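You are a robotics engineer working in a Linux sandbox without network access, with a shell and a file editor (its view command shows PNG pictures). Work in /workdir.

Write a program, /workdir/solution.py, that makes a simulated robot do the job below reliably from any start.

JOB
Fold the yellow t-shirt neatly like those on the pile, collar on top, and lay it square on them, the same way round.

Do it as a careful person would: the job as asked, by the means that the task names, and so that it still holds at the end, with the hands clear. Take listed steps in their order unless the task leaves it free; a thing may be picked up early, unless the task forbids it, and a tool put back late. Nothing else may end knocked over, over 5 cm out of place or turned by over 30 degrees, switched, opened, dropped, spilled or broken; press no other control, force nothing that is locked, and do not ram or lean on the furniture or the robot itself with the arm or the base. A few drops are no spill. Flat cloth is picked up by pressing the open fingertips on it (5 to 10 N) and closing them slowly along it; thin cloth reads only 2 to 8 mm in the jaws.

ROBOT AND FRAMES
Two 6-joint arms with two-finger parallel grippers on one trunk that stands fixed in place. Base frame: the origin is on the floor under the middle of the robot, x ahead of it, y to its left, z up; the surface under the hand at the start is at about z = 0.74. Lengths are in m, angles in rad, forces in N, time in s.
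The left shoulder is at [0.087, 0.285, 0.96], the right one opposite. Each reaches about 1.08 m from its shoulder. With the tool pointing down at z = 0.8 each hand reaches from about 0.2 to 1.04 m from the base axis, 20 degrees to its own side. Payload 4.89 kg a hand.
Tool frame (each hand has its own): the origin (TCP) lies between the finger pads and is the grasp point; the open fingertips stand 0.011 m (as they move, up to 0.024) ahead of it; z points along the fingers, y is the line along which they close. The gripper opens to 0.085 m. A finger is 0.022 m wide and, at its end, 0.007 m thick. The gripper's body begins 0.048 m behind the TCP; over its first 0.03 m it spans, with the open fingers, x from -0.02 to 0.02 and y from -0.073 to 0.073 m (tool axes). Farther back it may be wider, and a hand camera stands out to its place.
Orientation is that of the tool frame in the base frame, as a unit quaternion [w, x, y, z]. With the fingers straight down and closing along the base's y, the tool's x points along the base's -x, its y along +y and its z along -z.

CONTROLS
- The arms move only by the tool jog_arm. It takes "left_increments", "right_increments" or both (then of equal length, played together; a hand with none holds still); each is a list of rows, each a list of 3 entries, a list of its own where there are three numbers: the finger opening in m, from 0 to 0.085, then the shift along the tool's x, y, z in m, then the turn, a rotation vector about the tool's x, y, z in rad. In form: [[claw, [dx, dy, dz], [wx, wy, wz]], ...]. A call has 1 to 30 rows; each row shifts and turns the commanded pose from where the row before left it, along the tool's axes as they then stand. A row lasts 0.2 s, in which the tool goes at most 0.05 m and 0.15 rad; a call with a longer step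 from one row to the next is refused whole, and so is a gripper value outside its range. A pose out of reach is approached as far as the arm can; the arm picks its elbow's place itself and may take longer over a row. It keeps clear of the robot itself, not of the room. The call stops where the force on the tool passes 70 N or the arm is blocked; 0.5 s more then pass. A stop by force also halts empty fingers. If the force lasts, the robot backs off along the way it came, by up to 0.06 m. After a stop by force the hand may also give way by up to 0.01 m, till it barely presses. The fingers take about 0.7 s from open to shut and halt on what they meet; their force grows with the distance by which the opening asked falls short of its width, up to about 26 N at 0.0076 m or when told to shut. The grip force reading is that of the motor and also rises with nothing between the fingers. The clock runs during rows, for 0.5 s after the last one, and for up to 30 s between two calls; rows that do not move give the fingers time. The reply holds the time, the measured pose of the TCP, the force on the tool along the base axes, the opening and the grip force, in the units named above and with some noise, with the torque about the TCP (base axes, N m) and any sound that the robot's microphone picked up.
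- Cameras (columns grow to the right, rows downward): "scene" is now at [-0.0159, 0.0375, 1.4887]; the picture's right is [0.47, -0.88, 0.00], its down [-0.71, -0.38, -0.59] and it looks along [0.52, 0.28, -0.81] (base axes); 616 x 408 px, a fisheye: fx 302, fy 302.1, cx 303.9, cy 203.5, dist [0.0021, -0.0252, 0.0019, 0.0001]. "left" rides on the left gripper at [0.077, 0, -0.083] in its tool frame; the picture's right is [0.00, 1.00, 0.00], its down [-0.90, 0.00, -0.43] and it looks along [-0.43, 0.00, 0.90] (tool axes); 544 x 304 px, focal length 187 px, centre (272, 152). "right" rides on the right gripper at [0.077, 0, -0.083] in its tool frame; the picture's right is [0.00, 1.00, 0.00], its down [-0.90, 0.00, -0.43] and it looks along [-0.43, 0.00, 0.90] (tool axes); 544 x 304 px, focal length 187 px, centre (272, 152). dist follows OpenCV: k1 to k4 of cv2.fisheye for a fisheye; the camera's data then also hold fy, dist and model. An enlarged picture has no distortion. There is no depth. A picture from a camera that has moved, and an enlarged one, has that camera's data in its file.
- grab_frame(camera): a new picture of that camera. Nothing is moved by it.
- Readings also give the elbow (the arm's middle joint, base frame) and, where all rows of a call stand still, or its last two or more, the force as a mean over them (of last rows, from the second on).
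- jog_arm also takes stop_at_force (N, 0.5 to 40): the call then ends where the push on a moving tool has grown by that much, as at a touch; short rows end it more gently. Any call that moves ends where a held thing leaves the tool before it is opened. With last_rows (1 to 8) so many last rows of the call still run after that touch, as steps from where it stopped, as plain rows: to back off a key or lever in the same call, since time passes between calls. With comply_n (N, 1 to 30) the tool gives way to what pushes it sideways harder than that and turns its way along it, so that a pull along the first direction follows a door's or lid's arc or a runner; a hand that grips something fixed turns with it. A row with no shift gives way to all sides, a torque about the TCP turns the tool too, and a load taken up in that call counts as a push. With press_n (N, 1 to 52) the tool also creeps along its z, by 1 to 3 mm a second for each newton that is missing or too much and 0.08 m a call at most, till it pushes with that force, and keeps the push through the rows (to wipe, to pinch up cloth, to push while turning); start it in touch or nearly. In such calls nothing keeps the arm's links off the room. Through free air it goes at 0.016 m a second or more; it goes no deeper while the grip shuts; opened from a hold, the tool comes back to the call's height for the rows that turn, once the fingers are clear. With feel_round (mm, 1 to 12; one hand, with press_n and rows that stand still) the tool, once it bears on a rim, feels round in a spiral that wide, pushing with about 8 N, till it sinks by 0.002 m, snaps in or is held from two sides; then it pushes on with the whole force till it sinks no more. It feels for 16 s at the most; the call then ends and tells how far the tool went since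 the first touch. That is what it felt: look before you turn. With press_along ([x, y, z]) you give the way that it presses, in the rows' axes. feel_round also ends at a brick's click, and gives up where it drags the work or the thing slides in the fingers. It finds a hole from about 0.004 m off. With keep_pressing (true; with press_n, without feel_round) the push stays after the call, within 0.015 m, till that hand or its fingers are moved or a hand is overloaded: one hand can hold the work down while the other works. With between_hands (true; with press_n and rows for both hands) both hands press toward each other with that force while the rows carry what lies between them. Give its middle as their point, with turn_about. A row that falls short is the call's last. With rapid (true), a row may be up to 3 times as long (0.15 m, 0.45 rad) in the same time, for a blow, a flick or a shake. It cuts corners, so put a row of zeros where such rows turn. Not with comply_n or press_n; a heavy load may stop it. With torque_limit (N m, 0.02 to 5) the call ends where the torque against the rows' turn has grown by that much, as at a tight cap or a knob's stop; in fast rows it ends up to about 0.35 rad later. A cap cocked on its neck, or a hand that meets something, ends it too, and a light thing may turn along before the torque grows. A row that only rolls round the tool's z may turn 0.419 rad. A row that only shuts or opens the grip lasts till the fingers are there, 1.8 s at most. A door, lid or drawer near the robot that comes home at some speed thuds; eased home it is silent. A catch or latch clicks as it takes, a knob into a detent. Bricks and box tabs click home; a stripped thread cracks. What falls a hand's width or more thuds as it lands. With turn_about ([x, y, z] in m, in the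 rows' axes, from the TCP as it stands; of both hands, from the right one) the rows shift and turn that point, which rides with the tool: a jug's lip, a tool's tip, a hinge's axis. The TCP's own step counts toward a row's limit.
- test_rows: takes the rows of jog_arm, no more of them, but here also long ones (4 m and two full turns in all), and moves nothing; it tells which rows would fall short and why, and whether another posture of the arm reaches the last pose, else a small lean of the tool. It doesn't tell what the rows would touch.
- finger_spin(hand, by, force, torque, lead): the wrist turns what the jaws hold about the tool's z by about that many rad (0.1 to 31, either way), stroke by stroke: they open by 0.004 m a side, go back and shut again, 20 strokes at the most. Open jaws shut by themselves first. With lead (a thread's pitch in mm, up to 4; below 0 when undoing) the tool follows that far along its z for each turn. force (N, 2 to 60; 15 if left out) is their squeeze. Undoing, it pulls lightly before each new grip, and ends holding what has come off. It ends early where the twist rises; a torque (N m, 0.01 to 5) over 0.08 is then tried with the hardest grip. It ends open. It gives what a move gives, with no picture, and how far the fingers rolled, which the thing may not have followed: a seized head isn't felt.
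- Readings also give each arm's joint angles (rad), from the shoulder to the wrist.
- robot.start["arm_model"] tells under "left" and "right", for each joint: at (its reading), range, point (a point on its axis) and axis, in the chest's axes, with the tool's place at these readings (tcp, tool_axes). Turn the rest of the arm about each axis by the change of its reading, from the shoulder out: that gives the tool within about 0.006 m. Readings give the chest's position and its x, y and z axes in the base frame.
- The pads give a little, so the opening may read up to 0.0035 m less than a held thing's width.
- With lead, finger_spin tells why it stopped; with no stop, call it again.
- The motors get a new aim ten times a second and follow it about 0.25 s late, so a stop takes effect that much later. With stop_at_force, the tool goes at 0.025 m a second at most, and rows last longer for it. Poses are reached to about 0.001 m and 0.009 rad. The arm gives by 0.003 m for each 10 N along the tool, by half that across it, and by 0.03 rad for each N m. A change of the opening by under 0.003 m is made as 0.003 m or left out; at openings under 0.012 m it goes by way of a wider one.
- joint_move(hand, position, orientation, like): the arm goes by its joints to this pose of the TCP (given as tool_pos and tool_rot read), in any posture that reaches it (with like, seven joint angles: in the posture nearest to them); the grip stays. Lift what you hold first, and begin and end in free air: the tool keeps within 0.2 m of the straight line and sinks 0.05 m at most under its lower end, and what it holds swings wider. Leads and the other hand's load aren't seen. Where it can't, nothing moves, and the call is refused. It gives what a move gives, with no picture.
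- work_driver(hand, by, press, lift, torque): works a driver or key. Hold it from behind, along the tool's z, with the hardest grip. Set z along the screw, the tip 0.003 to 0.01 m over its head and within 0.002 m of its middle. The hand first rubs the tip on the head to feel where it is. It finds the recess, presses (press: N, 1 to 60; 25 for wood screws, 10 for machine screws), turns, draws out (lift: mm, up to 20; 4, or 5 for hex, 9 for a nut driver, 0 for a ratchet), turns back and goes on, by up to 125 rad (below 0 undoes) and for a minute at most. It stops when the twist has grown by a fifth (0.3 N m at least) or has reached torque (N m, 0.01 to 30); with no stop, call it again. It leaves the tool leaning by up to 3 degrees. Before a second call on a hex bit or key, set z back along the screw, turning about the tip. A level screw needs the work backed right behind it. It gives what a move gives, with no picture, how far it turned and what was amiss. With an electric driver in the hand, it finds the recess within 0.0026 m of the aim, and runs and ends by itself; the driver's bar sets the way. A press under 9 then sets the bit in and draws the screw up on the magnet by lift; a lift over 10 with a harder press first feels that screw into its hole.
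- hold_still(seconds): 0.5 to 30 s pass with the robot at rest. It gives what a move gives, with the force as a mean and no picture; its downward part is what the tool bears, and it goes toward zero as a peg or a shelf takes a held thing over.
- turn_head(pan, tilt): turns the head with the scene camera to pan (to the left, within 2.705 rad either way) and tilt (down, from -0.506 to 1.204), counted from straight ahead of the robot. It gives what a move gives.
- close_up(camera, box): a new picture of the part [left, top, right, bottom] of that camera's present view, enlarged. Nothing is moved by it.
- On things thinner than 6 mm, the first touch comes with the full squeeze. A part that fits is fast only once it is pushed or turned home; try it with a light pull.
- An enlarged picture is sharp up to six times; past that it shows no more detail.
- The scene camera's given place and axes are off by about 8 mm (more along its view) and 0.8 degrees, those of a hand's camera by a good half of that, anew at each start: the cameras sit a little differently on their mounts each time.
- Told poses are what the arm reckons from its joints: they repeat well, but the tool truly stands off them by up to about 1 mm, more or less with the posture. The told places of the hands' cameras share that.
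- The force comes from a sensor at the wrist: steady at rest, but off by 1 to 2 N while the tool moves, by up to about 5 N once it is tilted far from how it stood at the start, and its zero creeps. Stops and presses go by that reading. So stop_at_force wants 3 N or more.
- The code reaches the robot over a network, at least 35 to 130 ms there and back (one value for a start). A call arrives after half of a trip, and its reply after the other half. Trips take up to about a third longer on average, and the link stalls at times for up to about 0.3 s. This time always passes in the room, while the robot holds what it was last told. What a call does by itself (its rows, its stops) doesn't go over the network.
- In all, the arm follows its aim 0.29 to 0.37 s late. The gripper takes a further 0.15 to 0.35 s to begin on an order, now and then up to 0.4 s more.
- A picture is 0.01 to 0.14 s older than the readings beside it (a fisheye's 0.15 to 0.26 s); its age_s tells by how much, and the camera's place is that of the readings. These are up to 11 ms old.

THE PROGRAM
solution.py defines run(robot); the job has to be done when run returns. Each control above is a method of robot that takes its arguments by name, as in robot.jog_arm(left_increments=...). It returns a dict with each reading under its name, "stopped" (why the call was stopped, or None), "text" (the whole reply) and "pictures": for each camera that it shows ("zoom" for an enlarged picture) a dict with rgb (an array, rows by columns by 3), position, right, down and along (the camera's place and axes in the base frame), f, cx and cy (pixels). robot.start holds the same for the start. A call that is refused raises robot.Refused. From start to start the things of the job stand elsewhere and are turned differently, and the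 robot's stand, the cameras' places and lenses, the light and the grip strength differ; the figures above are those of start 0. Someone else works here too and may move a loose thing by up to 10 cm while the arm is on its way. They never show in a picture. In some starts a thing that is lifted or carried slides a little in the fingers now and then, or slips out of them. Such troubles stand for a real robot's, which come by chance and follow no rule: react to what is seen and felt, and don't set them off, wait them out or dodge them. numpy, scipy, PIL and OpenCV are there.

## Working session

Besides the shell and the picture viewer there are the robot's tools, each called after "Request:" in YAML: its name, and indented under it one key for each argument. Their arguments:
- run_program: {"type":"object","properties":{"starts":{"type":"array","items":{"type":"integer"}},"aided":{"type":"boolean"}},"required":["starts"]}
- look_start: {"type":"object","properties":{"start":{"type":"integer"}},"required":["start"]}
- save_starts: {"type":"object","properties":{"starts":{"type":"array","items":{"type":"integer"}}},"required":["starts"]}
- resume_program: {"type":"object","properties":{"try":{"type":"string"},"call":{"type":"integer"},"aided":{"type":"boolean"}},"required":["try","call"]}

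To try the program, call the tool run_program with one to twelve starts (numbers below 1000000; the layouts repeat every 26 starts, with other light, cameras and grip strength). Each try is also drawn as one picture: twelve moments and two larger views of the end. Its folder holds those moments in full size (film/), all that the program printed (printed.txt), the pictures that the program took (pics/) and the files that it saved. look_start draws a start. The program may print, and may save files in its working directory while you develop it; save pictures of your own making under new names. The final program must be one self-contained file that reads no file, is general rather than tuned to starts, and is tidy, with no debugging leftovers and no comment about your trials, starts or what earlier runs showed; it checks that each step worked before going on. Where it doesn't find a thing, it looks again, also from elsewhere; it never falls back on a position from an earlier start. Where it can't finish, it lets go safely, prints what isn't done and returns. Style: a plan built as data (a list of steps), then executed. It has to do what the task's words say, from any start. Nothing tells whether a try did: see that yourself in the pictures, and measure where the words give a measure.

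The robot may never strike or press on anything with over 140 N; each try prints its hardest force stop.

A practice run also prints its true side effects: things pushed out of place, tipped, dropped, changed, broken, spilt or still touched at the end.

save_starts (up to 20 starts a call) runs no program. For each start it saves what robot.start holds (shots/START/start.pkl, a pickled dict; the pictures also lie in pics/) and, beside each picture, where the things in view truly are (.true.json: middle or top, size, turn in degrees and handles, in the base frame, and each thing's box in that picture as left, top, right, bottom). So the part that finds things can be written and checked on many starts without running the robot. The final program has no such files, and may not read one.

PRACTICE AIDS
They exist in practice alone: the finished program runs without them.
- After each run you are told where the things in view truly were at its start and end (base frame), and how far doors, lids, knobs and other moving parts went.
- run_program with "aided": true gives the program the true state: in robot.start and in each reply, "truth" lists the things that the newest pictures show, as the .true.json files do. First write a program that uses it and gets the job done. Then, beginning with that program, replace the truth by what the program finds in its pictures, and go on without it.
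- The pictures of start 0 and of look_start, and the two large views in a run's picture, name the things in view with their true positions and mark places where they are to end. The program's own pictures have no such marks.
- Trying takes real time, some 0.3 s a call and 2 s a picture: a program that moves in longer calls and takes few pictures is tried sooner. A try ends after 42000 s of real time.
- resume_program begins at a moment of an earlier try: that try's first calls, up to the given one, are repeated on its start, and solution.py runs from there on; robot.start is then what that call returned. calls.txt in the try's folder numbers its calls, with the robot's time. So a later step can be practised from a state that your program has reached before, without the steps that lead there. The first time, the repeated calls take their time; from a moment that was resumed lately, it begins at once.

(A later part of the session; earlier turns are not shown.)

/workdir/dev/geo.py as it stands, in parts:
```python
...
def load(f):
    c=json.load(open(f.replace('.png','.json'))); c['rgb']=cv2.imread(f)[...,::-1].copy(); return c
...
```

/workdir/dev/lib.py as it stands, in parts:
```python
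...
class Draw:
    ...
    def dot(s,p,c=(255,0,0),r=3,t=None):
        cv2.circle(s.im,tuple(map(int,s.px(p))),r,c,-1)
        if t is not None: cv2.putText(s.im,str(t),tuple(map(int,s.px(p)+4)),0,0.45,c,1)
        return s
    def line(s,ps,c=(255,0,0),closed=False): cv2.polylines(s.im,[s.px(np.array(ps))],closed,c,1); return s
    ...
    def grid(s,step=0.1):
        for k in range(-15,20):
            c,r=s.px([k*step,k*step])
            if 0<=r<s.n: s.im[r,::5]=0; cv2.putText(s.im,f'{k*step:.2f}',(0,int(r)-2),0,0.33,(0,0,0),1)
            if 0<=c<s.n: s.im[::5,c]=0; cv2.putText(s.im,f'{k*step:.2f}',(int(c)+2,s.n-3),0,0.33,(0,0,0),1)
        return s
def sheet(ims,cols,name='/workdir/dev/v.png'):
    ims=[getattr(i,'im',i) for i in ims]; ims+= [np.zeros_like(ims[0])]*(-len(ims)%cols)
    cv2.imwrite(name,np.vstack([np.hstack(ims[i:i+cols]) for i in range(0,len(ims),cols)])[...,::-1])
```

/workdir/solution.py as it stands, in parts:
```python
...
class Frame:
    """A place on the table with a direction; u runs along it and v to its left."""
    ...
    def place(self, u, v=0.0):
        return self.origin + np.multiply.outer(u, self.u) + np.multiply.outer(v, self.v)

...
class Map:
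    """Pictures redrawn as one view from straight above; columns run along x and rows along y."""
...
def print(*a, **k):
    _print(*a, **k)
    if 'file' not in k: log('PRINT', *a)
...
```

```bash
cd /workdir; cat src/b_vision.py src/c_shirt.py
```

```text
# ---------------------------------------------------------------- pictures

SPACING = 0.002


def project(picture, points):
    """Column and row at which a picture shows these points."""
    x, y, z = np.moveaxis((points - picture["position"]) @ camera_axes(picture).T, -1, 0)
    if picture.get("model") == "fisheye":
        radius = np.hypot(x, y) + 1e-9
        angle = np.minimum(np.arctan2(radius, z), 1.5)
        scale = angle * np.polyval([*picture["dist"][::-1], 1], angle ** 2) / radius
    else:
        scale = 1 / np.maximum(z, 1e-3)
    return picture["cx"] + picture["f"] * scale * x, picture["cy"] + picture.get("fy", picture["f"]) * scale * y


def camera_axes(picture):
    return np.array([picture[axis] for axis in ("right", "down", "along")])


def mount_error(picture, tcp, axes, opening):
    """How far a hand's camera is from its told place, along its own axes, by where it sees the dark finger pads."""
    shade = np.log(cv2.GaussianBlur(picture["rgb"].astype(np.float32).sum(2), (0, 0), 0.6) + 30)
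    rim = np.vstack([[[0.008 * s, 0.011, 0, 1], [-0.011, 0.011 * s - 0.004, -1, 0]]
                     for s in np.linspace(-1, 1, 7)])  # x and z on a pad's rim, and the way out of it

    def shade_at(margin, shifts):
        pads = [np.insert(rim[:, :2] + margin * rim[:, 2:], 1, side * opening / 2, axis=1) for side in (1, -1)]
        points = tcp + np.vstack(pads) @ axes.T - (shifts @ camera_axes(picture))[:, None]
        return map_coordinates(shade, project(picture, points)[::-1], order=1)

    best = np.zeros(3)
    for step, count, margin, least in ((0.002, 12, 0.003, 0.55), (0.0004, 10, 0.001, 0.3)):
        shifts = best + step * np.array(list(itertools.product(range(-count, count + 1), repeat=3)))
        contrast = np.tanh(shade_at(margin, shifts) - shade_at(-margin, shifts)).mean(1)
        if contrast.max() < least:
            return None
        best = shifts[np.argmax(contrast)]
    return best


def grown(mask, cells):
    """The mask grown by so many cells, or shrunk by a negative number."""
    if cells < 0:
        return ~grown(~mask, -cells)
    return cv2.distanceTransform((~mask).astype(np.uint8), cv2.DIST_L2, cv2.DIST_MASK_PRECISE) <= cells


def border(mask):
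    """The outer border of the mask's largest patch, anticlockwise, as columns and rows."""
    contours, _ = cv2.findContours(mask.astype(np.uint8), cv2.RETR_EXTERNAL, cv2.CHAIN_APPROX_NONE)
    if not contours:
        return np.zeros((0, 2), np.int32)
    return max(contours, key=cv2.contourArea)[::-1, 0]


def largest_patch(mask, convex=False):
    """The mask's largest patch with its holes filled."""
    patch, cells = np.zeros(mask.shape, np.uint8), border(mask)
    if len(cells):
        cv2.fillPoly(patch, [cv2.convexHull(cells.copy()) if convex else cells.copy()], 1)
    return patch > 0


class Map:
    """Pictures redrawn as one view from straight above; columns run along x and rows along y."""

    def __init__(self, pictures, centre, half, height=0.004, cell=0.0015):
        self.pictures, self.height, self.cell = pictures, height, cell
        self.corner = np.asarray(centre, float) - half
        ticks = np.arange(0, 2 * half, cell)
        self.xy = self.corner + np.dstack(np.meshgrid(ticks, ticks))
        points = np.dstack([self.xy, np.full(self.xy.shape[:2], TABLE_Z + height)])
        total, weights = np.zeros(points.shape, np.float32), np.zeros(points.shape[:2], np.float32)
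        for picture in pictures:
            column, row = (a.astype(np.float32) for a in project(picture, points))
            rows, columns = picture["rgb"].shape[:2]
            margin = np.minimum(np.minimum(column, columns - 1 - column), np.minimum(row, rows - 1 - row))
            weight = (np.maximum(margin, 0) / 100) ** 4
            total += weight[..., None] * cv2.remap(picture["rgb"], column, row, cv2.INTER_CUBIC)
            weights += weight
        self.seen = weights > 0
        self.rgb = total / np.maximum(weights, 1e-20)[..., None]
        red, green, blue = np.moveaxis(cv2.GaussianBlur(self.rgb, (0, 0), 0.7), 2, 0)
        self.yellow = (green - blue > 0.28 * green + 2) & (green > 0.62 * red)
        self.red = (red > 1.5 * green + 5) & (red > 1.4 * blue)
        self.blue = (blue > 1.06 * red) & (blue > 50)
        self.pale = ~self.yellow & (blue < 1.04 * red) & (blue > 0.8 * red) & (red > 90)

    def at(self, layer, xy):
        """What a layer holds at these places; beyond the map, what it holds at its rim."""
        cells = np.round((np.asarray(xy) - self.corner) / self.cell).astype(int).clip(0, len(layer) - 1)
        return layer[cells[..., 1], cells[..., 0]]

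    def grown(self, mask, distance):
        return grown(mask, distance / self.cell)

    def area(self, mask):
        return mask.sum() * self.cell ** 2

    def seams(self, cloth):
        """Thin dark lines on the cloth, from 0 (none) to 1 (plain)."""
        shade = np.log(np.maximum(self.rgb[..., 0] + self.rgb[..., 1], 0) + 5)
        xx, yy, xy = (gaussian_filter(shade, 0.0016 / self.cell, order) for order in ((0, 2), (2, 0), (1, 1)))
        valley = (xx + yy) / 2 + np.hypot((xx - yy) / 2, xy)
        inner = self.grown(cloth, -0.004)
        grain = np.median(abs(xx - yy)[inner]) if inner.any() else 1.0
        return maximum_filter(np.clip((valley / grain - 2.5) / 2.5, 0, 1) * inner, 3)

    def outline(self, mask):
        """The border of a patch as evenly spaced places, anticlockwise."""
        places = gaussian_filter1d(self.corner + self.cell * border(mask), 1.0, axis=0, mode="wrap")
        places = np.vstack([places, places[:1]])
        run = np.r_[0, np.cumsum(np.linalg.norm(np.diff(places, axis=0), axis=1))]
        return np.column_stack([np.interp(np.arange(0, run[-1], SPACING), run, c) for c in places.T])


class Room:
    """The table top, the heap and the pile, from a wide view."""

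    def __init__(self, pictures):
        self.map = view = Map(pictures, [0.8, 0.0], 1.2, height=0.0, cell=0.005)
        blue = view.grown(view.grown(view.blue & (view.xy[..., 0] > 0.15), -0.02), 0.02)
        labels = cv2.connectedComponents(blue.astype(np.uint8))[1]
        ahead = blue & (np.linalg.norm(view.xy - [0.7, 0], axis=2) < 0.5)
        top = largest_patch(blue & (labels == np.argmax(np.bincount(labels[ahead], minlength=1))))
        self.table = largest_patch(view.grown(view.grown(top, 0.25), -0.25)) & largest_patch(top, convex=True)
        inside = view.grown(self.table, -0.015)
        shirt, pile = (largest_patch(view.grown(view.grown(mask & inside, -0.01), 0.01))
                       for mask in (view.yellow, view.red))
        self.shirt, self.pile = (self.place_of(mask, least) for mask, least in ((shirt, 0.006), (pile, 0.02)))

    def place_of(self, mask, least_area, height=0.04):
        if self.map.area(mask) < least_area:
            return None
        eye = np.array(self.map.pictures[0]["position"])
        return eye[:2] + (self.map.xy[mask].mean(0) - eye[:2]) * (1 - height / (eye[2] - TABLE_Z))

    def margin(self, places):
        """How far each place lies inside the table's edge."""
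        inside, outside = (cv2.distanceTransform(mask.astype(np.uint8), cv2.DIST_L2, 5) for mask in (self.table, ~self.table))
        return self.map.at(inside - outside, places) * self.map.cell

    def work_place(self, direction):
        """The middle of the nearest place with room for the spread shirt, its collar toward this direction."""
        shape = [(u, side * v) for u, v in ((-0.215, 0.16), (0.09, 0.23), (0.22, 0.12)) for side in (1, -1)]
        middles = np.dstack(np.meshgrid(np.arange(0.58, 0.9, 0.01), np.arange(-0.3, 0.3, 0.01))).reshape(-1, 2)
        rim = middles[:, None] + Frame([0, 0], direction).place(*np.transpose(shape))
        room = np.minimum(self.margin(rim), np.linalg.norm(rim - self.pile, axis=-1) - 0.19).min(1)
        return middles[np.argmin(20 * np.maximum(0.035 - room, 0) + middles[:, 0] + 0.3 * abs(middles[:, 1]))]


# ---------------------------------------------------------------- the shirt and the pile

LENGTH, HALF_WIDTH = 0.43, 0.157
# A place to pinch at the outline, the way out of the cloth there, and how far it is below the shirt's end.
Grip = namedtuple("Grip", "place outward drop")


def neckline(view, seams, frame, half_width, depths):
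    """How plainly the two arcs of a front neckline show below the frame's origin, from 0 to 1."""
    sweep = np.linspace(-0.9, 0.9, 41)
    best = 0.0
    for depth, skew, power in itertools.product(depths, np.linspace(-0.012, 0.012, 7), (2, 2.6)):
        sag = 1 - abs(sweep) ** power
        arcs = [frame.place(-(depth + rib) * sag, (half_width + 0.8 * rib) * sweep + skew * sag) for rib in (0, 0.015)]
        best = max(best, view.at(seams, np.vstack(arcs)).mean())
    return best


def straight_line(x, y):
    """Slope and offset of the line that most of these points follow."""
    first, second = np.triu_indices(len(x), max(len(x) // 4, 1))
    slope = np.median((y[second] - y[first]) / (x[second] - x[first]))
    return slope, np.median(y - slope * x)


class Collar:
    """A hollow of the outline between two corners, and the log odds that it is the collar."""

    def __init__(self, shirt, right, left):
        view, outline, count = shirt.view, shirt.outline, len(shirt.outline)
        self.ends = {1: left, -1: right}
        chord = outline[left] - outline[right]
        width = np.linalg.norm(chord)
        self.frame = Frame((outline[left] + outline[right]) / 2, -left_of(chord))
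        hollow = (right + np.arange((left - right) % count + 1)) % count
        middle = hollow[len(hollow) // 6:-(len(hollow) // 6)]
        rib = max(view.at(shirt.seams, outline[middle] - depth * shirt.normals[middle]).mean()
                  for depth in np.arange(0.011, 0.0175, 0.001))
        u, v = self.frame.measure(outline[hollow])
        arc = 1 - (2 * v / width) ** 2
        depth = -(u @ arc) / (arc @ arc)
        roughness = np.sqrt(np.mean((u + depth * arc) ** 2))
        shoulders = -self.frame.measure(outline[[(left + 15) % count, right - 15]])[0]
        u, v = self.frame.measure(view.xy)
        printed = (shirt.disc & (abs(u + 0.135) < 0.05) & (abs(v) < 0.05)).any()
        self.face_up = printed or neckline(view, shirt.seams, self.frame, width / 2, np.arange(0.04, 0.075, 0.003)) > 0.46
        self.odds = (6.7 * rib + 1.5 * printed + 180 * min(depth, 0.014) - 1060 * roughness
                     - 80 * abs(width - 0.102) - 34 * abs(shoulders - 0.022).sum() - 3.4)


class Shirt:
    """The shirt as one view from above shows it."""

    def __init__(self, view, mask):
        self.view, self.mask, self.area = view, mask, view.area(mask)
        self.cells = view.xy[mask]
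        self.middle = self.cells.mean(0)
        self.seams = view.seams(mask & view.yellow)
        self.disc = view.grown(view.pale & largest_patch(mask, convex=True), -0.007)  # of the print on its chest
        self.outline = view.outline(mask)
        tangents = np.roll(self.outline, -5, 0) - np.roll(self.outline, 5, 0)
        self.normals = -left_of(tangents.T).T / np.maximum(np.linalg.norm(tangents, axis=1), 1e-9)[:, None]

    def flaps(self):
        """What sticks out of the shirt, as tip and outward direction, the largest first."""
        view = self.view
        bulk = view.grown(view.grown(self.mask, -0.04), 0.04)
        if not bulk.any():
            bulk = view.grown(self.mask, -0.015)
        reach = cv2.distanceTransform((~bulk).astype(np.uint8), cv2.DIST_L2, 5) * view.cell
        count, labels = cv2.connectedComponents((self.mask & (reach > 0.003)).astype(np.uint8))
        found = []
        for label in range(1, count):
            flap = labels == label
            tip = view.xy[flap & (reach > reach[flap].max() - 0.003)].mean(0)
            near = self.cells[np.linalg.norm(self.cells - tip, axis=1) < 0.05]
            found.append((reach[flap].sum(), tip, unit(tip - near.mean(0))))
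        return [(tip, outward) for _, tip, outward in sorted(found, key=lambda flap: -flap[0])]

    def hollows(self):
        """Pairs of outline indices: two corners, a collar's width apart, with a hollow between them."""
        outline, count = self.outline, len(self.outline)
        before, after = outline - np.roll(outline, 4, 0), np.roll(outline, -4, 0) - outline
        bend = wrap(bearing(after.T) - bearing(before.T))
        corners = np.flatnonzero((bend > 0.25) & (bend == maximum_filter1d(bend, 7, mode="wrap")))
        for first, second in itertools.permutations(corners, 2):
            steps, chord = (second - first) % count, outline[second] - outline[first]
            width = np.linalg.norm(chord)
            if 0.07 < width < 0.125 and steps * SPACING < 1.5 * width:
                depth = (outline[(first + np.arange(steps)) % count] - outline[first]) @ left_of(chord / width)
                if depth.min() > -0.004 and 0.004 < depth.max() < 0.04:
                    yield first, second

    def collar(self, expected=None):
        """The collar, if it lies free at the outline; where it is expected, a poorer likeness will do."""
        def odds(collar):
            return collar.odds + 3 * (expected is not None and np.linalg.norm(collar.frame.origin - expected) < 0.045)

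        best = max((Collar(self, *ends) for ends in self.hollows()), key=odds, default=None)
        return best if best and odds(best) > -1 else None

    def edge_pinch(self, index, inset):
        """The place a little inside the outline at this index, and the outward direction there."""
        index %= len(self.outline)
        return self.outline[index] - inset * self.normals[index], self.normals[index]

    def extent(self, frame, side, stations, band=0.005):
        """How far the cloth reaches to one side of the frame's axis at each station along it."""
        u, v = frame.measure(self.cells)
        return np.array([np.max(side * v[abs(u - station) < band], initial=-1.0) for station in stations])

    def side_edge(self, frame, side, stations):
        """The straight line that one side mostly follows, as slope and offset in the frame."""
        return straight_line(stations, side * self.extent(frame, side, stations))


class Spread:
    """How nearly the shirt lies like a flat one; top is the middle of its top edge and points away from the hem."""

    def __init__(self, shirt, top):
        self.shirt = shirt
        u, v = top.measure(shirt.outline)
        corners = [shirt.outline[np.argmax(side * v - u)] for side in (1, -1)]
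        hem, across = np.mean(corners, 0), corners[0] - corners[1]
        self.frame = frame = Frame(hem, top.origin - hem)
        self.length = np.linalg.norm(top.origin - hem)
        self.hem_width = np.linalg.norm(across)
        self.skew = abs(unit(across) @ frame.u)
        self.tilt = abs(top.v @ frame.u)
        self.body = {side: shirt.extent(frame, side, np.arange(0.03, 0.24, 0.01)).min() for side in (1, -1)}
        self.sleeve = {side: shirt.extent(frame, side, np.arange(0.26, 0.42, 0.01)).max() for side in (1, -1)}
        ends = Frame(hem, frame.v)
        self.shoulder = {side: self.length - shirt.extent(ends, -1, [0.105 * side])[0] for side in (1, -1)}
        u, v = frame.measure(shirt.view.xy)
        panel = (abs(v) < 0.085) & (u > 0.04) & (u < self.length - 0.05)
        self.creases = np.mean(shirt.seams[panel] > 0.9) if panel.any() else 1.0
        self.drawn_out = self.length > 0.37 and self.hem_width > 0.06 and self.skew < 0.45 and shirt.area > 0.07

    def flaw(self):
        """The worst departure from lying flat; up to 1 is good enough to fold."""
        return max(abs(self.length - LENGTH) / 0.022,
                   (2 * HALF_WIDTH - self.hem_width) / 0.035, self.skew / 0.1, self.tilt / 0.15,
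                   (HALF_WIDTH - min(self.body.values())) / 0.025, max(self.shoulder.values()) / 0.045,
                   self.creases / 0.04)

    def top_grips(self):
        """Grips on the top edge: on a sleeve where that lies out, else on the shoulder."""
        u, v = self.frame.measure(self.shirt.outline)
        grips = {}
        for side in (1, -1):
            lateral, drop = (0.18, 0.065) if self.sleeve[side] > HALF_WIDTH + 0.03 else (0.135, 0.05)
            index = np.argmin(abs(side * v - lateral) + 3 * np.maximum(self.length - u - drop, 0))
            grips[side] = Grip(*self.shirt.edge_pinch(index, 0.012), np.clip(self.length - u[index], 0, drop))
        return grips


class Pack:
    """The folded shirt as a rectangle; its frame lies in its middle and points about along the direction."""

    def __init__(self, shirt, direction):
        self.shirt = shirt
        hull = cv2.convexHull(shirt.outline.astype(np.float32))[:, 0]
        frame = Frame(hull.mean(0), direction)
        for _ in range(2):
            u = frame.measure(hull)[0]
            stations = np.linspace(u.min() + 0.03, u.max() - 0.03, 15)
            (slope, left), (other_slope, right) = (shirt.side_edge(frame, side, stations) for side in (1, -1))
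            frame = Frame(frame.place((u.min() + u.max()) / 2, (left + right) / 2),
                          frame.u + (slope + other_slope) / 2 * frame.v)
        u, v = frame.measure(hull)
        self.frame, self.length, self.width = frame, np.ptp(u), left - right
        self.sticking_out = abs(v).max() - self.width / 2
        self.fill = cv2.contourArea(hull) / (self.length * np.ptp(v))

    def flaw(self, pile):
        """The worst departure from a shirt of the pile; up to 1 is neat."""
        return max(abs(self.length - pile.length) / 0.025, abs(self.width - pile.width) / 0.025,
                   self.sticking_out / 0.018, (1 - self.fill) / 0.18)


class Pile:
    """The folded shirt on top of the pile; its frame points from its middle to its collar."""

    def __init__(self, pictures, near, top=None):
        self.top = top or self.height_by_parallax(pictures, near)
        view = Map(pictures[-1:], near, 0.3, self.top - 0.008)
        mask = self.patch(view, near)
        if view.area(mask) < 0.025 or (mask & view.grown(~view.seen, 0.005)).any():
            raise Trouble("the pile is not in full view")
        centre, sides, angle = cv2.minAreaRect(view.outline(mask).astype(np.float32))
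        self.width, self.length = sorted(sides)
        axis = along(np.radians(angle + 90 * (sides[1] > sides[0])))
        seams = view.seams(mask)
        self.scores = [max(neckline(view, seams, Frame(centre + (self.length / 2 - setback) * way, way), half_width,
                                    np.arange(0.03, 0.07, 0.003))
                           for setback in (0, 0.008) for half_width in (0.04, 0.045, 0.05)) for way in (axis, -axis)]
        self.frame = Frame(centre, axis if self.scores[0] > self.scores[1] else -axis)
        self.pictures = pictures

    @staticmethod
    def patch(view, near):
        red = view.red & view.grown(view.grown(view.blue, 0.16), -0.16) & (np.linalg.norm(view.xy - near, axis=2) < 0.27)
        return largest_patch(view.grown(view.grown(red, -0.006), 0.006))

    def height_by_parallax(self, pictures, near):
        """The height at which the pictures agree best about where the pile is."""
        heights, misfits = np.arange(0.01, 0.12, 0.004), []
        for height in heights:
            first, second = (self.patch(Map([picture], near, 0.3, height, 0.003), near) for picture in pictures)
            misfits.append((first ^ second).sum() / max((first | second).sum(), 1))
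        return heights[np.argmin(misfits)] + 0.008
```

```bash
cd /workdir; cat src/d_tracks.py; echo ------; cat dev/tail.py; echo -----; cat dev/t13.py; echo; cat dev/lib.py; ls dev
```

```text
# ---------------------------------------------------------------- ways of handling cloth
# A track is one hand's list of poses: it hovers, takes hold, carries, lets go and rises.

BITE, SCOOP_LEAN = 0.028, 0.9
TOW = 0.18  # a folded shirt drawn by a corner turns about a point this far behind the grip
REACH = 1.095


def view_pose(hand, spot, height=0.0, distance=0.35):
    """The most upright pose from which the hand's camera has this spot in the middle of its free view."""
    outward = unit(spot - arm_base(hand)[:2])
    poses = [pose(spot - distance * np.sin(lean) * outward, height + distance * np.cos(lean), 0, lean * outward, 0.085)
             for lean in np.arange(0, 1.2, 0.05)]
    return min(poses, key=lambda p: Posture(hand, p).strain)


def pinch(place, yaw, opening, lean=(0, 0), floor=0.0):
    """Set the open fingertips on the cloth and close them along it."""
    down = [pose(place, floor + height, yaw, lean, opening) for height in (0.13, 0.02, 0.001)]
    return down + [pose(place, floor + 0.001, yaw, lean)]


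def release(place, height, yaw, onward, lean=(0, 0), opening=0.025):
    """Set the cloth down, open, and wipe its pinched edge flat on the way out."""
    return [pose(place, height, yaw, lean), pose(place, height, yaw, lean, opening),
            pose(place + onward, height + 0.015, yaw, lean, opening), pose(place + onward, 0.13, yaw, lean, opening)]


def drag_out(tip, outward, floor, line, turn, height):
    """Let the shirt hang free from one tip, turned by so much, then draw it out along the line."""
    grip, yaw = tip - 0.01 * outward, jaw_yaw(left_of(outward))
    turned = yaw + turn
    return [pinch(grip, yaw, 0.04, floor=floor)
            + [pose(grip - 0.03 * outward, 0.24, yaw), pose((grip + line.origin) / 2, 0.44, yaw + turn / 2)]
            + [pose(line.origin, height, turned)] * 8
            + [pose(line.origin, 0.42, turned), pose(line.place(0.15), 0.26, turned), pose(line.place(0.41), 0.04, turned)]
            + release(line.place(0.44), 0.012, turned, 0.02 * line.u, opening=0.04)]


def lay_out(grips, outward, flip, target, spread):
    """Let the shirt hang from two grips at one end and draw it out along the target; a flip of -1 turns it over."""
    held = Frame((grips[1].place + grips[-1].place) / 2, outward)
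    turn = wrap(bearing(target.u) - bearing(flip * held.u))
    tracks = []
    for side, grip in grips.items():
        toe = wrap(bearing(grip.outward) - bearing(held.u))
        yaw, (ahead, aside) = jaw_yaw(held.u), held.measure(grip.place)
        length, end_yaw = LENGTH - grip.drop - 0.012, yaw + turn + flip * 0.6 * toe
        track = pinch(grip.place, yaw + toe, 0.03, -spread * side * held.v)
        for part, height in ((0, 0.1), (0.35, 0.27), (0.7, 0.39), (1, 0.47)):
            between = Frame((1 - part) * held.origin + part * target.origin, along(bearing(held.u) + part * turn))
            track.append(pose(between.place((1 - part) * ahead, aside), height - part * grip.drop,
                              (1 - part) * (yaw + toe) + part * end_yaw, -spread * side * between.v))
        lean = -spread * flip * side * target.v
        track += [pose(target.place(u, flip * aside), height, end_yaw, lean)
                  for u, height in ((0, length + 0.01), (0.12, length - 0.1), (length - 0.05, 0.05))]
        tracks.append(track + release(target.place(length, flip * aside), 0.012, end_yaw, 0.025 * target.u, lean))
    return tracks


def fold_over(edge, inward, depth):
    """Carry an edge in an arch over a fold line that lies so deep inside it."""
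    grip, yaw, reach = edge + 0.012 * inward, jaw_yaw(inward), depth - 0.012
    arch = [pose(grip + reach * (1 - np.cos(angle)) * inward, 0.003 + 0.0045 * angle + 0.7 * reach * np.sin(angle), yaw)
            for angle in np.pi * np.array([0.2, 0.4, 0.6, 0.8])]
    return pinch(grip, yaw, 0.03) + arch + release(grip + 2 * reach * inward, 0.017, yaw, 0.025 * inward)


def fold_top_down(strip, length, tops, spread):
    """Both hands carry the top edge of the strip (lateral place: how far up it is there) down to its hem."""
    tracks, yaw = [], jaw_yaw(strip.u)
    for v, top in tops.items():
        start, end, lean = top - 0.016, length - top + 0.028, -spread * np.sign(v) * strip.v
        arch = [(start - 0.02, 0.04), (start - 0.1, ARCH), (end + 0.1, ARCH), (end + 0.03, 0.05)]
        tracks.append(pinch(strip.place(start, v), yaw, 0.04, lean)
                      + [pose(strip.place(u, v), height, yaw, lean) for u, height in arch]
                      + release(strip.place(end, v), 0.028, yaw, -0.03 * strip.u, lean))
    return tracks


ARCH = 0.09


def corner_grip(pack, middle, side):
    """The grip at one end of the pack's fold, pointing out along its diagonal, were its middle at this frame."""
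    corner = middle.place(-pack.length / 2, side * pack.width / 2)
    outward = unit(corner - middle.origin)
    return Frame(corner - BITE * outward, outward)


def tow_path(start, goal, first, second, straight):
    """Places and headings of a grip that tows the pack from the start to the goal, on a curve and then straight."""
    begin, end = start.place(-TOW), goal.place(-TOW - straight)
    controls = np.array([begin, begin + first * start.u, end - second * goal.u, end])
    t = np.linspace(0, 1, 200)[:, None] ** 2
    curve = np.hstack([(1 - t) ** 3, 3 * t * (1 - t) ** 2, 3 * t * t * (1 - t), t ** 3]) @ controls
    pivots = np.vstack([curve, goal.place(np.linspace(-TOW - straight, -TOW, 20)[1:])])
    headings = np.unwrap(bearing(np.gradient(pivots, axis=0).T))
    places = pivots + TOW * along(headings).T
    run = np.r_[0, np.cumsum(np.linalg.norm(np.diff(places, axis=0), axis=1))]
    stops = np.linspace(0, run[-1], int(run[-1] / 0.03) + 2)
    return np.column_stack([np.interp(stops, run, c) for c in places.T]), np.interp(stops, run, headings)


def best_tow_path(hand, start, goal, room, pile):
    """The gentlest path that stays on the table and in reach, and meets the pile only at its end."""
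    def cost(path):
        places, headings = path
        middles = places - 0.115 * along(headings).T
        radii = np.linalg.norm(places - arm_base(hand)[:2], axis=1)
        near = np.linalg.norm(middles - pile.frame.origin, axis=1) < 0.27
        return (np.sum(np.diff(headings) ** 2 * (1 + 10 * near[1:])) + 0.01 * len(places)
                + 100 * max(0, radii.max() - max(REACH, radii[-1])) + 30 * max(0, 0.13 - room.margin(middles).min()))

    handles = (0.01, 0.03, 0.06, 0.1, 0.15, 0.2, 0.3, 0.4)
    return min((tow_path(start, goal, *shape) for shape in itertools.product(handles, handles, (0.01, 0.06, 0.12))), key=cost)


def towing_pose(hand, place, height, heading):
    """The reachable pose, with level fingertips, that comes nearest to pointing back at the towed pack."""
    choices = sorted(itertools.product(np.arange(-1.8, 1.81, 0.1), np.arange(-0.3, 1.31, 0.05)),
                     key=lambda choice: 1.5 * abs(choice[0]) + abs(choice[1] - SCOOP_LEAN))
    poses = (pose(place, height, heading + swerve - np.pi / 2, -tilt * along(heading + swerve)) for swerve, tilt in choices
             if tilt < 1.0 + 6 * (height - 0.025))
    best, least = None, np.inf
    for p in poses:
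        strain = Posture(hand, p).strain
        if strain < least:
            best, least = p, strain
        if strain == 0:
            break
    inward = unit(arm_base(hand)[:2] - place)
    return best + np.r_[1.1 * least * inward, np.zeros(5)]


def tow_onto_pile(hand, places, headings, pile):
    """Slide one finger under the pack's corner, close on all layers, and draw it along the path up onto the pile."""
    start, opening = Frame(places[0], along(headings[0])), 0.045
    low = (opening / 2 + 0.007) * np.sin(SCOOP_LEAN)
    track = [pose(start.place(u), height, headings[0] - np.pi / 2, -SCOOP_LEAN * start.u, jaws) for u, height, jaws in
             ((0.05, 0.12, opening), (0.05, low, opening), (0.025, low, opening), (0, low, opening), (0, low, 0))]
    to_go = np.linalg.norm(places - places[-1], axis=1)
    heights = np.interp(to_go, [0, 0.06, 0.34, 0.42], [pile.top + 0.02, pile.top + 0.042, pile.top + 0.042, 0.03])
    track += [towing_pose(hand, *point) for point in zip(places[1:], heights[1:], headings[1:])]
    last = track[-1]
    back = 0.045 * along(last[3] + np.pi / 2)
    return [track + [last + [*shift, rise, 0, 0, 0, 0.03] for shift, rise in (([0, 0], 0.004), (back, 0.006), (back, 0.1))]]
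------


# ================================================================ development only
import glob, json, os, pickle, re, sys, time, traceback
np.set_printoptions(precision=3, suppress=True, linewidth=200)
exec(open('/workdir/dev/draw.py').read())
T0 = time.time()
def log(*a):
    with open('log.txt', 'a') as f: print(f'[{time.time()-T0:5.0f}]', *a, file=f)
def START(): return int(re.search(r'start(\d+)', os.getcwd()).group(1))
_print = print
def print(*a, **k):
    _print(*a, **k)
    if 'file' not in k: log('PRINT', *a)
class Spy:
    def __init__(s, r): s.r = r; s.start = r.start; s.Refused = r.Refused; s.tee = None; s.truth = {}; s.n = 0; s.see(r.start)
    def see(s, rep):
        for t in rep.get('truth') or []:
            s.truth[t['name']] = t
            if 'yellow' in t['name']: s.tee = t
    def __getattr__(s, n):
        f = getattr(s.r, n)
        def g(**k):
            rep = f(**k); s.see(rep); s.n += 1
            if n in ('jog_arm', 'hold_still'):
                log(f"  #{s.n} t={rep.get('time_s')}", *[f"{h[0]}:{np.array(rep.get(h+'_tool_pos'))} F{rep.get(h+'_wrist_force')} w{rep.get(h+'_grip_width')}" for h in SIDE], rep['stopped'] or '')
            return rep
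        return g
NS = [0]; NOW = ['']
def save(name, im):
    NS[0] += 1; cv2.imwrite(f'v{NS[0]:02d}_{name}.png', np.ascontiguousarray(getattr(im, 'im', im)[..., ::-1]))
def shot(robot, name, P, half=0.22, cam='scene'):
    p = robot.grab_frame(camera=cam)['pictures'][cam]; u = project(p, np.array(P)); H, W = p['rgb'].shape[:2]
    k = half*p['f']/np.linalg.norm(np.array(P)-p['position'])
    box = [max(0, u[0]-k), max(0, u[1]-k), min(W, u[0]+k), min(H, u[1]+k)]
    if box[2]-box[0] < 10 or box[3]-box[1] < 10: save(name, p['rgb']); return p
    z = robot.close_up(camera=cam, box=[int(b) for b in box])['pictures']['zoom']; save(name, z['rgb']); return z
def wrap_method(cls, name, after=None, before=None):
    f = getattr(cls, name)
    def g(self, *a, **k):
        if before: before(self, *a, **k)
        r = f(self, *a, **k)
        if after:
            try: after(self, r, *a, **k)
            except Exception: log(traceback.format_exc())
        return r
    setattr(cls, name, g)
def after_look(job, shirt, *a, **k):
    with open(f'look{NS[0]+1:02d}_{NOW[0]}.pkl', 'wb') as f:
        pickle.dump(dict(pictures=shirt.view.pictures, middle=shirt.middle, args=a, tee=job.robot.tee, frame=job.frame and (job.frame.origin, job.frame.u), length=job.length,
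                         pile=job.pile and (job.pile.frame.origin, job.pile.frame.u, job.pile.length, job.pile.width, job.pile.top), work=job.work and (job.work.origin, job.work.u), n=job.robot.n), f)
    v = Map(shirt.view.pictures, shirt.middle, 0.32, shirt.view.height); d = Draw(v, 560).grid().text(f'call {job.robot.n}')
    if job.robot.tee:
        for j, p in enumerate(job.robot.tee['own_corners']): d.dot(p, r=1, t=j)
        d.dot(job.robot.tee['neck'], (0, 0, 255), 2)
    save(NOW[0], d); log('LOOK', NS[0], 'call', job.robot.n, 'area', round(shirt.area, 3), job.robot.tee)
def after_pile(job, *a):
    p = job.pile; v = Map(p.pictures[-1:], p.frame.origin, 0.2, p.top - 0.008)
    d = Draw(v, 560).grid().line(p.frame.place(np.array([1, 1, -1, -1])*p.length/2, np.array([1, -1, -1, 1])*p.width/2), (0, 0, 0), True).line([p.frame.origin, p.frame.place(0.04)], (0, 0, 0))
    with open(f'pile{NS[0]+1:02d}.pkl', 'wb') as f: pickle.dump(dict(pictures=p.pictures, near=job.room.pile, work=job.work and (job.work.origin, job.work.u), shirt=job.room.shirt, truth=job.robot.truth), f)
    save('pile', d); log('PILE', p.frame.origin, p.frame.u, round(p.length, 3), round(p.width, 3), round(p.top, 3), np.array(p.scores), {k: t for k, t in job.robot.truth.items() if 'yellow' not in k})
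def show(x):
    return {k: (round(float(v), 3) if np.isscalar(v) else {s: np.round(q, 3).tolist() for s, q in v.items()} if isinstance(v, dict) else (v.origin, v.u) if isinstance(v, Frame) else '') for k, v in vars(x).items() if k not in ('shirt', 'ends')}
wrap_method(Job, 'see_shirt', lambda job, r, *a: r and after_look(job, r, *a))
wrap_method(Job, 'lay', before=lambda job, g, o, f, sl: log('LAY', g, o, f))
wrap_method(Job, 'take_hold', before=lambda job, o: log('PERFORM', o and {h: p[1] for h, p in o.items()}))
wrap_method(Spread, '__init__', lambda s, r, *a: log('SPREAD', show(s), 'flaw', round(s.flaw(), 2)))
wrap_method(Pack, '__init__', lambda s, r, *a: log('PACK', show(s)))
wrap_method(Shirt, 'collar', lambda s, r, *a: log('COLLAR', r and show(r)))
def traced(step):
    def action(job, *a):
        NOW[0] = step.action.__name__; log('STEP', step.name, 'call', job.robot.n)
        r = step.action(job, *a)
        if step.action.__name__ == 'measure_pile': after_pile(job)
        return r
    return step._replace(action=action)
_i = PLAN.index(SPREAD); PLAN = [traced(s) for s in PLAN]; SPREAD = PLAN[_i]
_run = run
def main(robot): _run(robot)
def run(robot):
    try: main(Spy(robot))
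    except Exception:
        log(traceback.format_exc()); print('EXC', traceback.format_exc().splitlines()[-1])
-----
"""offline: can the arms do every move in every layout?"""
exec(open('/workdir/dev/lib.py').read())
import pickle,time,types
from multiprocessing import Pool
LAY=pickle.load(open('dev/layouts.pkl','rb'))
class R:
    start={h+k:v for h in SIDE for k,v in (('_tool_pos',np.array([0.5,0.3*SIDE[h],1.0])),('_tool_rot',[0,0,1,0]),('_grip_width',0.085))}
    Refused=KeyError
def room_of(n):
    for run in sorted(glob.glob('runs/02*')+glob.glob('runs/01[789]*'))[::-1]:
        if int(run.split('start')[1])%26==n:
            fs=sorted(glob.glob(run+'/pics/*scene*.png'))
            if len(fs)>1: return Room([load(fs[1])])
def one(n):
    j=Job(R()); j.room=room_of(n); c,u=LAY[n][:2]; fr=Frame(c,u)
    j.pile=types.SimpleNamespace(frame=fr,length=0.216,width=0.178,top=0.038)
    direction=[-1 if fr.u[0]>0 else 1,0]; w=j.work=Frame(j.room.work_place(direction),direction)
    away=fr.v*np.sign(fr.v@(fr.origin-w.origin)); j.arms.wall=fr.origin+0.22*away,away
    F=lambda *c:min(round(j.arms.assign(t)[1]*1000) for t in c); out=[]
    tg=Frame(w.place(-LENGTH/2),w.u); line=Frame(w.origin-[0.17,0],[1,0])
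    out+=['drag',F(*[drag_out(j.room.shirt,along(1.5),0,line,-1.65,h) for h in (0.57,0.52)])]
    for sy in (1,-1):
        C=Frame(line.place(0.25,0.07*sy),[0,sy]); g={s:Grip(C.place(-0.025,0.07*s),unit(C.u+0.6*s*C.v),0.015) for s in(1,-1)}
        out+=['neck',[F(*[lay_out(g,C.u,f,tg,sp) for sp in(0.2,0.35)]) for f in(-1,1)]]
    g={s:Grip(tg.place(0.37,0.13*s),unit(tg.u+0.6*s*tg.v),0.05) for s in(1,-1)}
    out+=['top',F(*[lay_out(g,tg.u,1,tg,sp) for sp in(0,0.2)])]
    out+=['side',[F([fold_over(tg.place(u,s*e),-s*tg.v,e-0.098) for u,e in((0.03,0.157),(0.335,0.21))]) for s in(1,-1)]]
    out+=['over',F(*[fold_top_down(tg,0.427,{0.068:0.415,-0.068:0.415},sp) for sp in(0.15,0.25,0.35)])]
    pk=types.SimpleNamespace(frame=Frame(tg.place(0.105),-tg.u),length=0.218,width=0.183); hand='left' if c[1]>0 else 'right'; side=np.sign(away@fr.v)
    t=time.time(); a,b=(corner_grip(pk,m,side) for m in(pk.frame,fr)); P,H=best_tow_path(hand,a,b,j.room,j.pile); tr=tow_onto_pile(hand,P,H,j.pile)
    o,f=j.arms.assign(tr,[hand]); e=o[hand][-4]
    out+=['tow',round(f*1000),'short',round(1000*np.linalg.norm(e[:2]-P[-1])),'tilt',round(np.linalg.norm(e[4:6]),2),'swerve',round(wrap(tr[0][-4][3]+np.pi/2-H[-1]),2),round(time.time()-t,1)]
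    d=Draw(Map(j.room.map.pictures,[0.8,0.3*np.sign(c[1])],0.7,0,0.005),310).text(n,0).line(P).line(P-TOW*along(H).T,(0,0,0))
    for k in range(0,len(P),6):
        m=Frame(P[k]-(np.linalg.norm(a.origin-pk.frame.origin))*along(H[k]),along(H[k]-bearing(a.u)+bearing(pk.frame.u))); d.line(m.place(np.array([1,1,-1,-1])*.109,np.array([1,-1,-1,1])*.09),(255,255,0),True)
    return f'{n} {w.origin} '+' '.join(map(str,out)),d.im
with Pool(2) as p: O=p.map(one,[int(a) for a in sys.argv[1:]] or range(26))
print('\n'.join(o[0] for o in O)); sheet([o[1] for o in O],6)

"""offline helpers: src/ plus loading and drawing"""
import sys,glob,json,os
sys.path.insert(0,'/workdir/dev')
for _f in sorted(glob.glob('/workdir/src/[a-y]_*.py')): exec(compile(open(_f).read(),_f,'exec'))
from geo import load
np.set_printoptions(precision=3,suppress=True,linewidth=170)
class Draw:
    def __init__(s,view,size=500,rgb=None):
        s.v=view; s.n=size; a=(view.rgb if rgb is None else rgb).clip(0,255).astype(np.uint8)
        s.k=size/len(a); s.im=np.ascontiguousarray(cv2.resize(a.transpose(1,0,2)[::-1,::-1],(size,size),interpolation=cv2.INTER_CUBIC))
    def px(s,p):
        q=((np.asarray(p)[...,:2]-s.v.corner)/s.v.cell+0.5)*s.k
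        return np.round(np.stack([s.n-q[...,1],s.n-q[...,0]],-1)-0.5).astype(np.int32)
    def dot(s,p,c=(255,0,0),r=3,t=None):
        cv2.circle(s.im,tuple(map(int,s.px(p))),r,c,-1)
        if t is not None: cv2.putText(s.im,str(t),tuple(map(int,s.px(p)+4)),0,0.45,c,1)
        return s
    def line(s,ps,c=(255,0,0),closed=False): cv2.polylines(s.im,[s.px(np.array(ps))],closed,c,1); return s
    def mask(s,m,c=(255,0,0)):
        for k in cv2.findContours(m.astype(np.uint8),cv2.RETR_LIST,cv2.CHAIN_APPROX_NONE)[0]: s.line(s.v.corner+s.v.cell*k[:,0],c,True)
        return s
    def text(s,t,row=1):
        for c,w in(((0,0,0),3),((255,255,255),1)): cv2.putText(s.im,str(t),(4,16*row+14),0,0.45,c,w)
        return s
    def grid(s,step=0.1):
        for k in range(-15,20):
            c,r=s.px([k*step,k*step])
            if 0<=r<s.n: s.im[r,::5]=0; cv2.putText(s.im,f'{k*step:.2f}',(0,int(r)-2),0,0.33,(0,0,0),1)
            if 0<=c<s.n: s.im[::5,c]=0; cv2.putText(s.im,f'{k*step:.2f}',(int(c)+2,s.n-3),0,0.33,(0,0,0),1)
        return s
def sheet(ims,cols,name='/workdir/dev/v.png'):
    ims=[getattr(i,'im',i) for i in ims]; ims+= [np.zeros_like(ims[0])]*(-len(ims)%cols)
    cv2.imwrite(name,np.vstack([np.hstack(ims[i:i+cols]) for i in range(0,len(ims),cols)])[...,::-1])
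__pycache__
base.py
c1.py
c2.py
c3.py
c4.py
c5.py
cache
cal.py
draw.py
dry.py
e1.py
e2.py
e3.py
e4.py
folds.py
geo.py
layouts.pkl
lib.py
m.py
mine.py
o.py
pairs.py
rows.py
sheet.png
sheet.py
sheet0.png
sheet1.png
sheet2.png
sheet2.py
src_020
t1.py
t10.py
t11.py
t12.py
t13.py
t2.py
t3.py
t4.py
t5.py
t6.py
t7.py
t8.py
t9.py
tail.py
v.png
v1.png
vs.py
x.py
y.py
zs.py
```

```bash
cd /workdir; ls runs | tail -60; ls shots | head -40; cat runs/009_start29/solution.py | sed -n 1,400p | grep -n "def \|tow\|corner" | head -80
```

```text
018_start15
018_start17
018_start18
018_start20
018_start22
018_start23
018_start4
018_start5
018_start6
018_start9
019_start24
019_start25
020_start0
020_start10
020_start12
020_start14
020_start15
020_start19
020_start2
020_start21
020_start24
020_start3
020_start7
020_start8
021_start26
021_start27
021_start28
021_start31
021_start33
021_start36
021_start38
021_start40
021_start41
021_start45
021_start47
021_start50
022_start26
022_start28
022_start29
022_start31
022_start33
022_start36
022_start38
022_start40
022_start41
022_start45
022_start47
022_start50
023_start26
023_start28
023_start29
023_start31
023_start33
023_start36
023_start38
023_start40
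023_start41
023_start45
023_start47
023_start50
0
1
10
11
12
13
14
15
16
17
18
19
2
20
21
22
23
24
25
3
4
5
6
7
8
9
2:def fold_track(p,toward,reach,op,end_h=0.014,tilt=0.0,rise=0.7):
3:    """pinch at p, carry over a line `reach` away in direction toward"""
4:    y=jaw_yaw(toward)
7:        t.append(pose(p+toward*reach*(1-np.cos(f*np.pi)),0.003+end_h*f+rise*reach*np.sin(f*np.pi),y,-toward*tilt*f))
8:    e=p+2*reach*toward
9:    t+=[pose(e,end_h+0.003,y,-toward*tilt,0.02),pose(e+0.025*toward,end_h+0.018,y,-toward*tilt,0.02),pose(e+0.025*toward,0.12,y,opening=0.02)]
11:def run(robot):
54:    def hook(j,opt):
```

```bash
cd /workdir; cat > dev/t14.py <<'EOF'
exec(open('/workdir/dev/lib.py').read())
ims=[]
for n in (3,7,14,2):
    for run in sorted(glob.glob('runs/02*')+glob.glob('runs/01[789]*'))[::-1]:
        if int(run.split('start')[1])%26==n:
            fs=sorted(glob.glob(run+'/pics/*scene*.png'))
            if len(fs)>1: ims.append(load(fs[1])['rgb']); break
sheet(ims,2)
EOF
python3 dev/t14.py
```

```text
(no output)
```

View /workdir/dev/v.png

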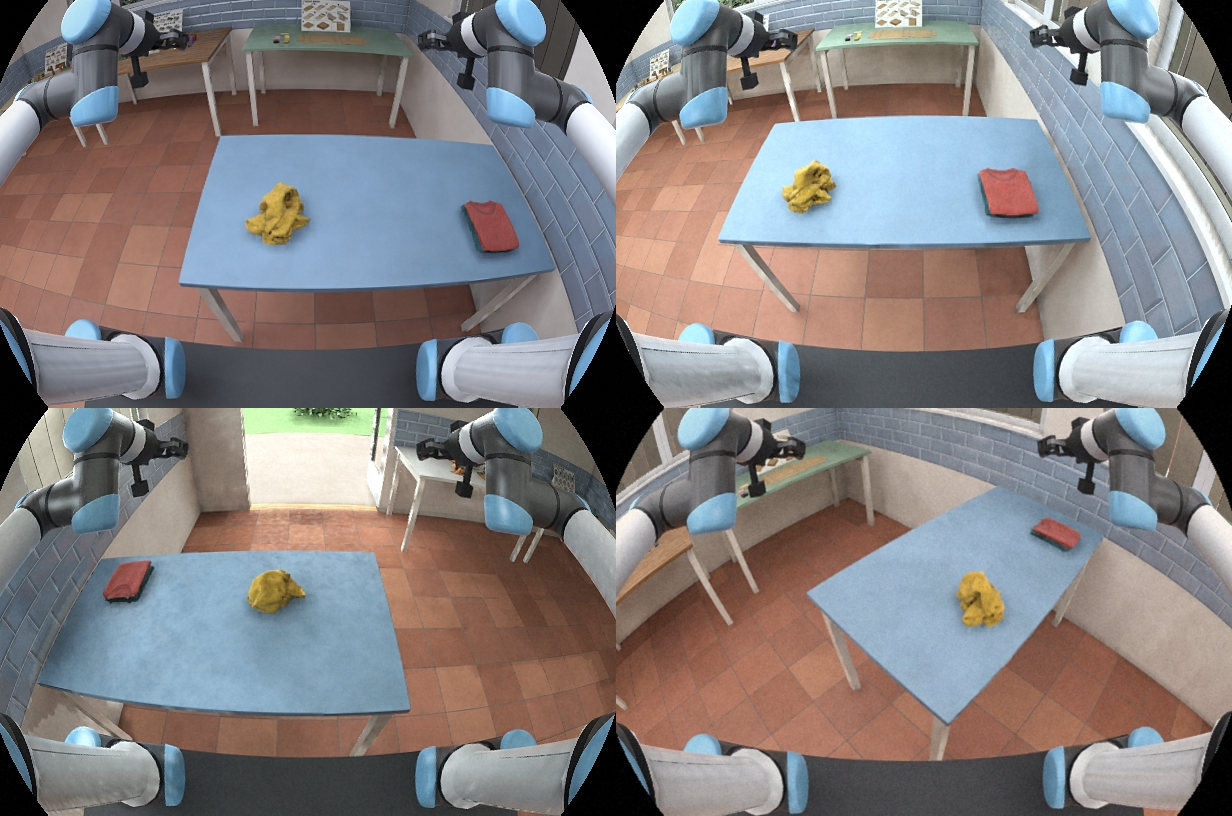

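```bash
cd /workdir; cat > dev/t14.py <<'EOF'
exec(open('/workdir/dev/lib.py').read())
import pickle
LAY=pickle.load(open('dev/layouts.pkl','rb'))
ims=[]
for n in (3,7,14,2):
    for run in sorted(glob.glob('runs/02*')+glob.glob('runs/01[789]*'))[::-1]:
        if int(run.split('start')[1])%26==n:
            fs=sorted(glob.glob(run+'/pics/*scene*.png'))
            if len(fs)>1:
                p=load(fs[1]); c,u=LAY[n][:2]; fr=Frame(c,u); print(n,c,u)
                for h in (-0.74,0):
                    v=Map([p],np.array(c)+[0.3 if h else 0,0],0.9 if h else 0.5,h,0.004); d=Draw(v,400).grid(0.2).dot(c)
                    s=np.sign(fr.v@(c-np.array([0.6,0])))
                    for k in (0.2,0.3,0.4): d.line([fr.place(-1,s*k),fr.place(1.5,s*k)],(0,255,0))
                    ims.append(d)
                break
sheet(ims,4)
EOF
python3 dev/t14.py; sed -n 40,100p runs/009_start29/solution.py
```

```text
3 [ 0.545 -0.665] [1.    0.017]
7 [ 0.695 -0.315] [1.    0.017]
14 [0.805 0.715] [-1.    -0.017]
2 [ 1.138 -0.65 ] [0.695 0.719]
    s=np.linspace(0,1,200)[:,None]; B=[A0,A0+0.50*d,A1-0.42*de,A1]
    A=(1-s)**3*B[0]+3*s*(1-s)**2*B[1]+3*s*s*(1-s)*B[2]+s**3*B[3]
    Tn=np.gradient(A,axis=0); Tn/=np.linalg.norm(Tn,axis=1)[:,None]; G=A+ell*Tn
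    hd=np.unwrap(np.arctan2(Tn[:,1],Tn[:,0])); S=np.r_[0,np.cumsum(np.linalg.norm(np.diff(G,axis=0),axis=1))]
    a=0.9; op=0.045; h=0.001+(op/2+0.007)*np.sin(a)-0.002*np.cos(a); y=hd[0]-np.pi/2
    t=[pose(g+0.05*d,0.12,y,-a*d,op),pose(g+0.05*d,h,y,-a*d,op),pose(g+0.025*d,h,y,-a*d,op),pose(g,h,y,-a*d,op),pose(g,h,y,-a*d)]
    cuts=[4,5]; marks=[0.45,0.27,0.15]
    for left in np.linspace(S[-1],0,int(S[-1]/0.04))[1:]:
        i=min(199,np.searchsorted(S,S[-1]-left))
        t.append(pose(G[i],np.interp(left,[0,0.06,0.30,0.40],[0.058,0.08,0.08,0.025]),hd[i]-np.pi/2,-a*Tn[i]))
        if marks and left<marks[0]: marks.pop(0); cuts.append(len(t))
    cuts.append(len(t)); y=hd[-1]-np.pi/2
    t+=[pose(ge,0.062,y,-a*de,0.03),pose(ge+0.045*de,0.062,y,-a*de,0.03),pose(ge+0.045*de,0.16,y,opening=0.03)]
    log(np.array(t))
    def hook(j,opt):
        p=arms.at['right']
        if j==cuts[2]: robot.turn_head(pan=-0.45,tilt=0.8)
        save(f'drag{j}',robot.grab_frame(camera='right')['pictures']['right']['rgb'])
        if j>5: shot(robot,f'drag{j}s',p[:3]+0.1*np.append(unit(p[4:6]),0))
    act(arms,[t],cuts,hook,('right',))
    top(robot,arms,'pile',pc,'right',z=0.79,half=0.2)
```

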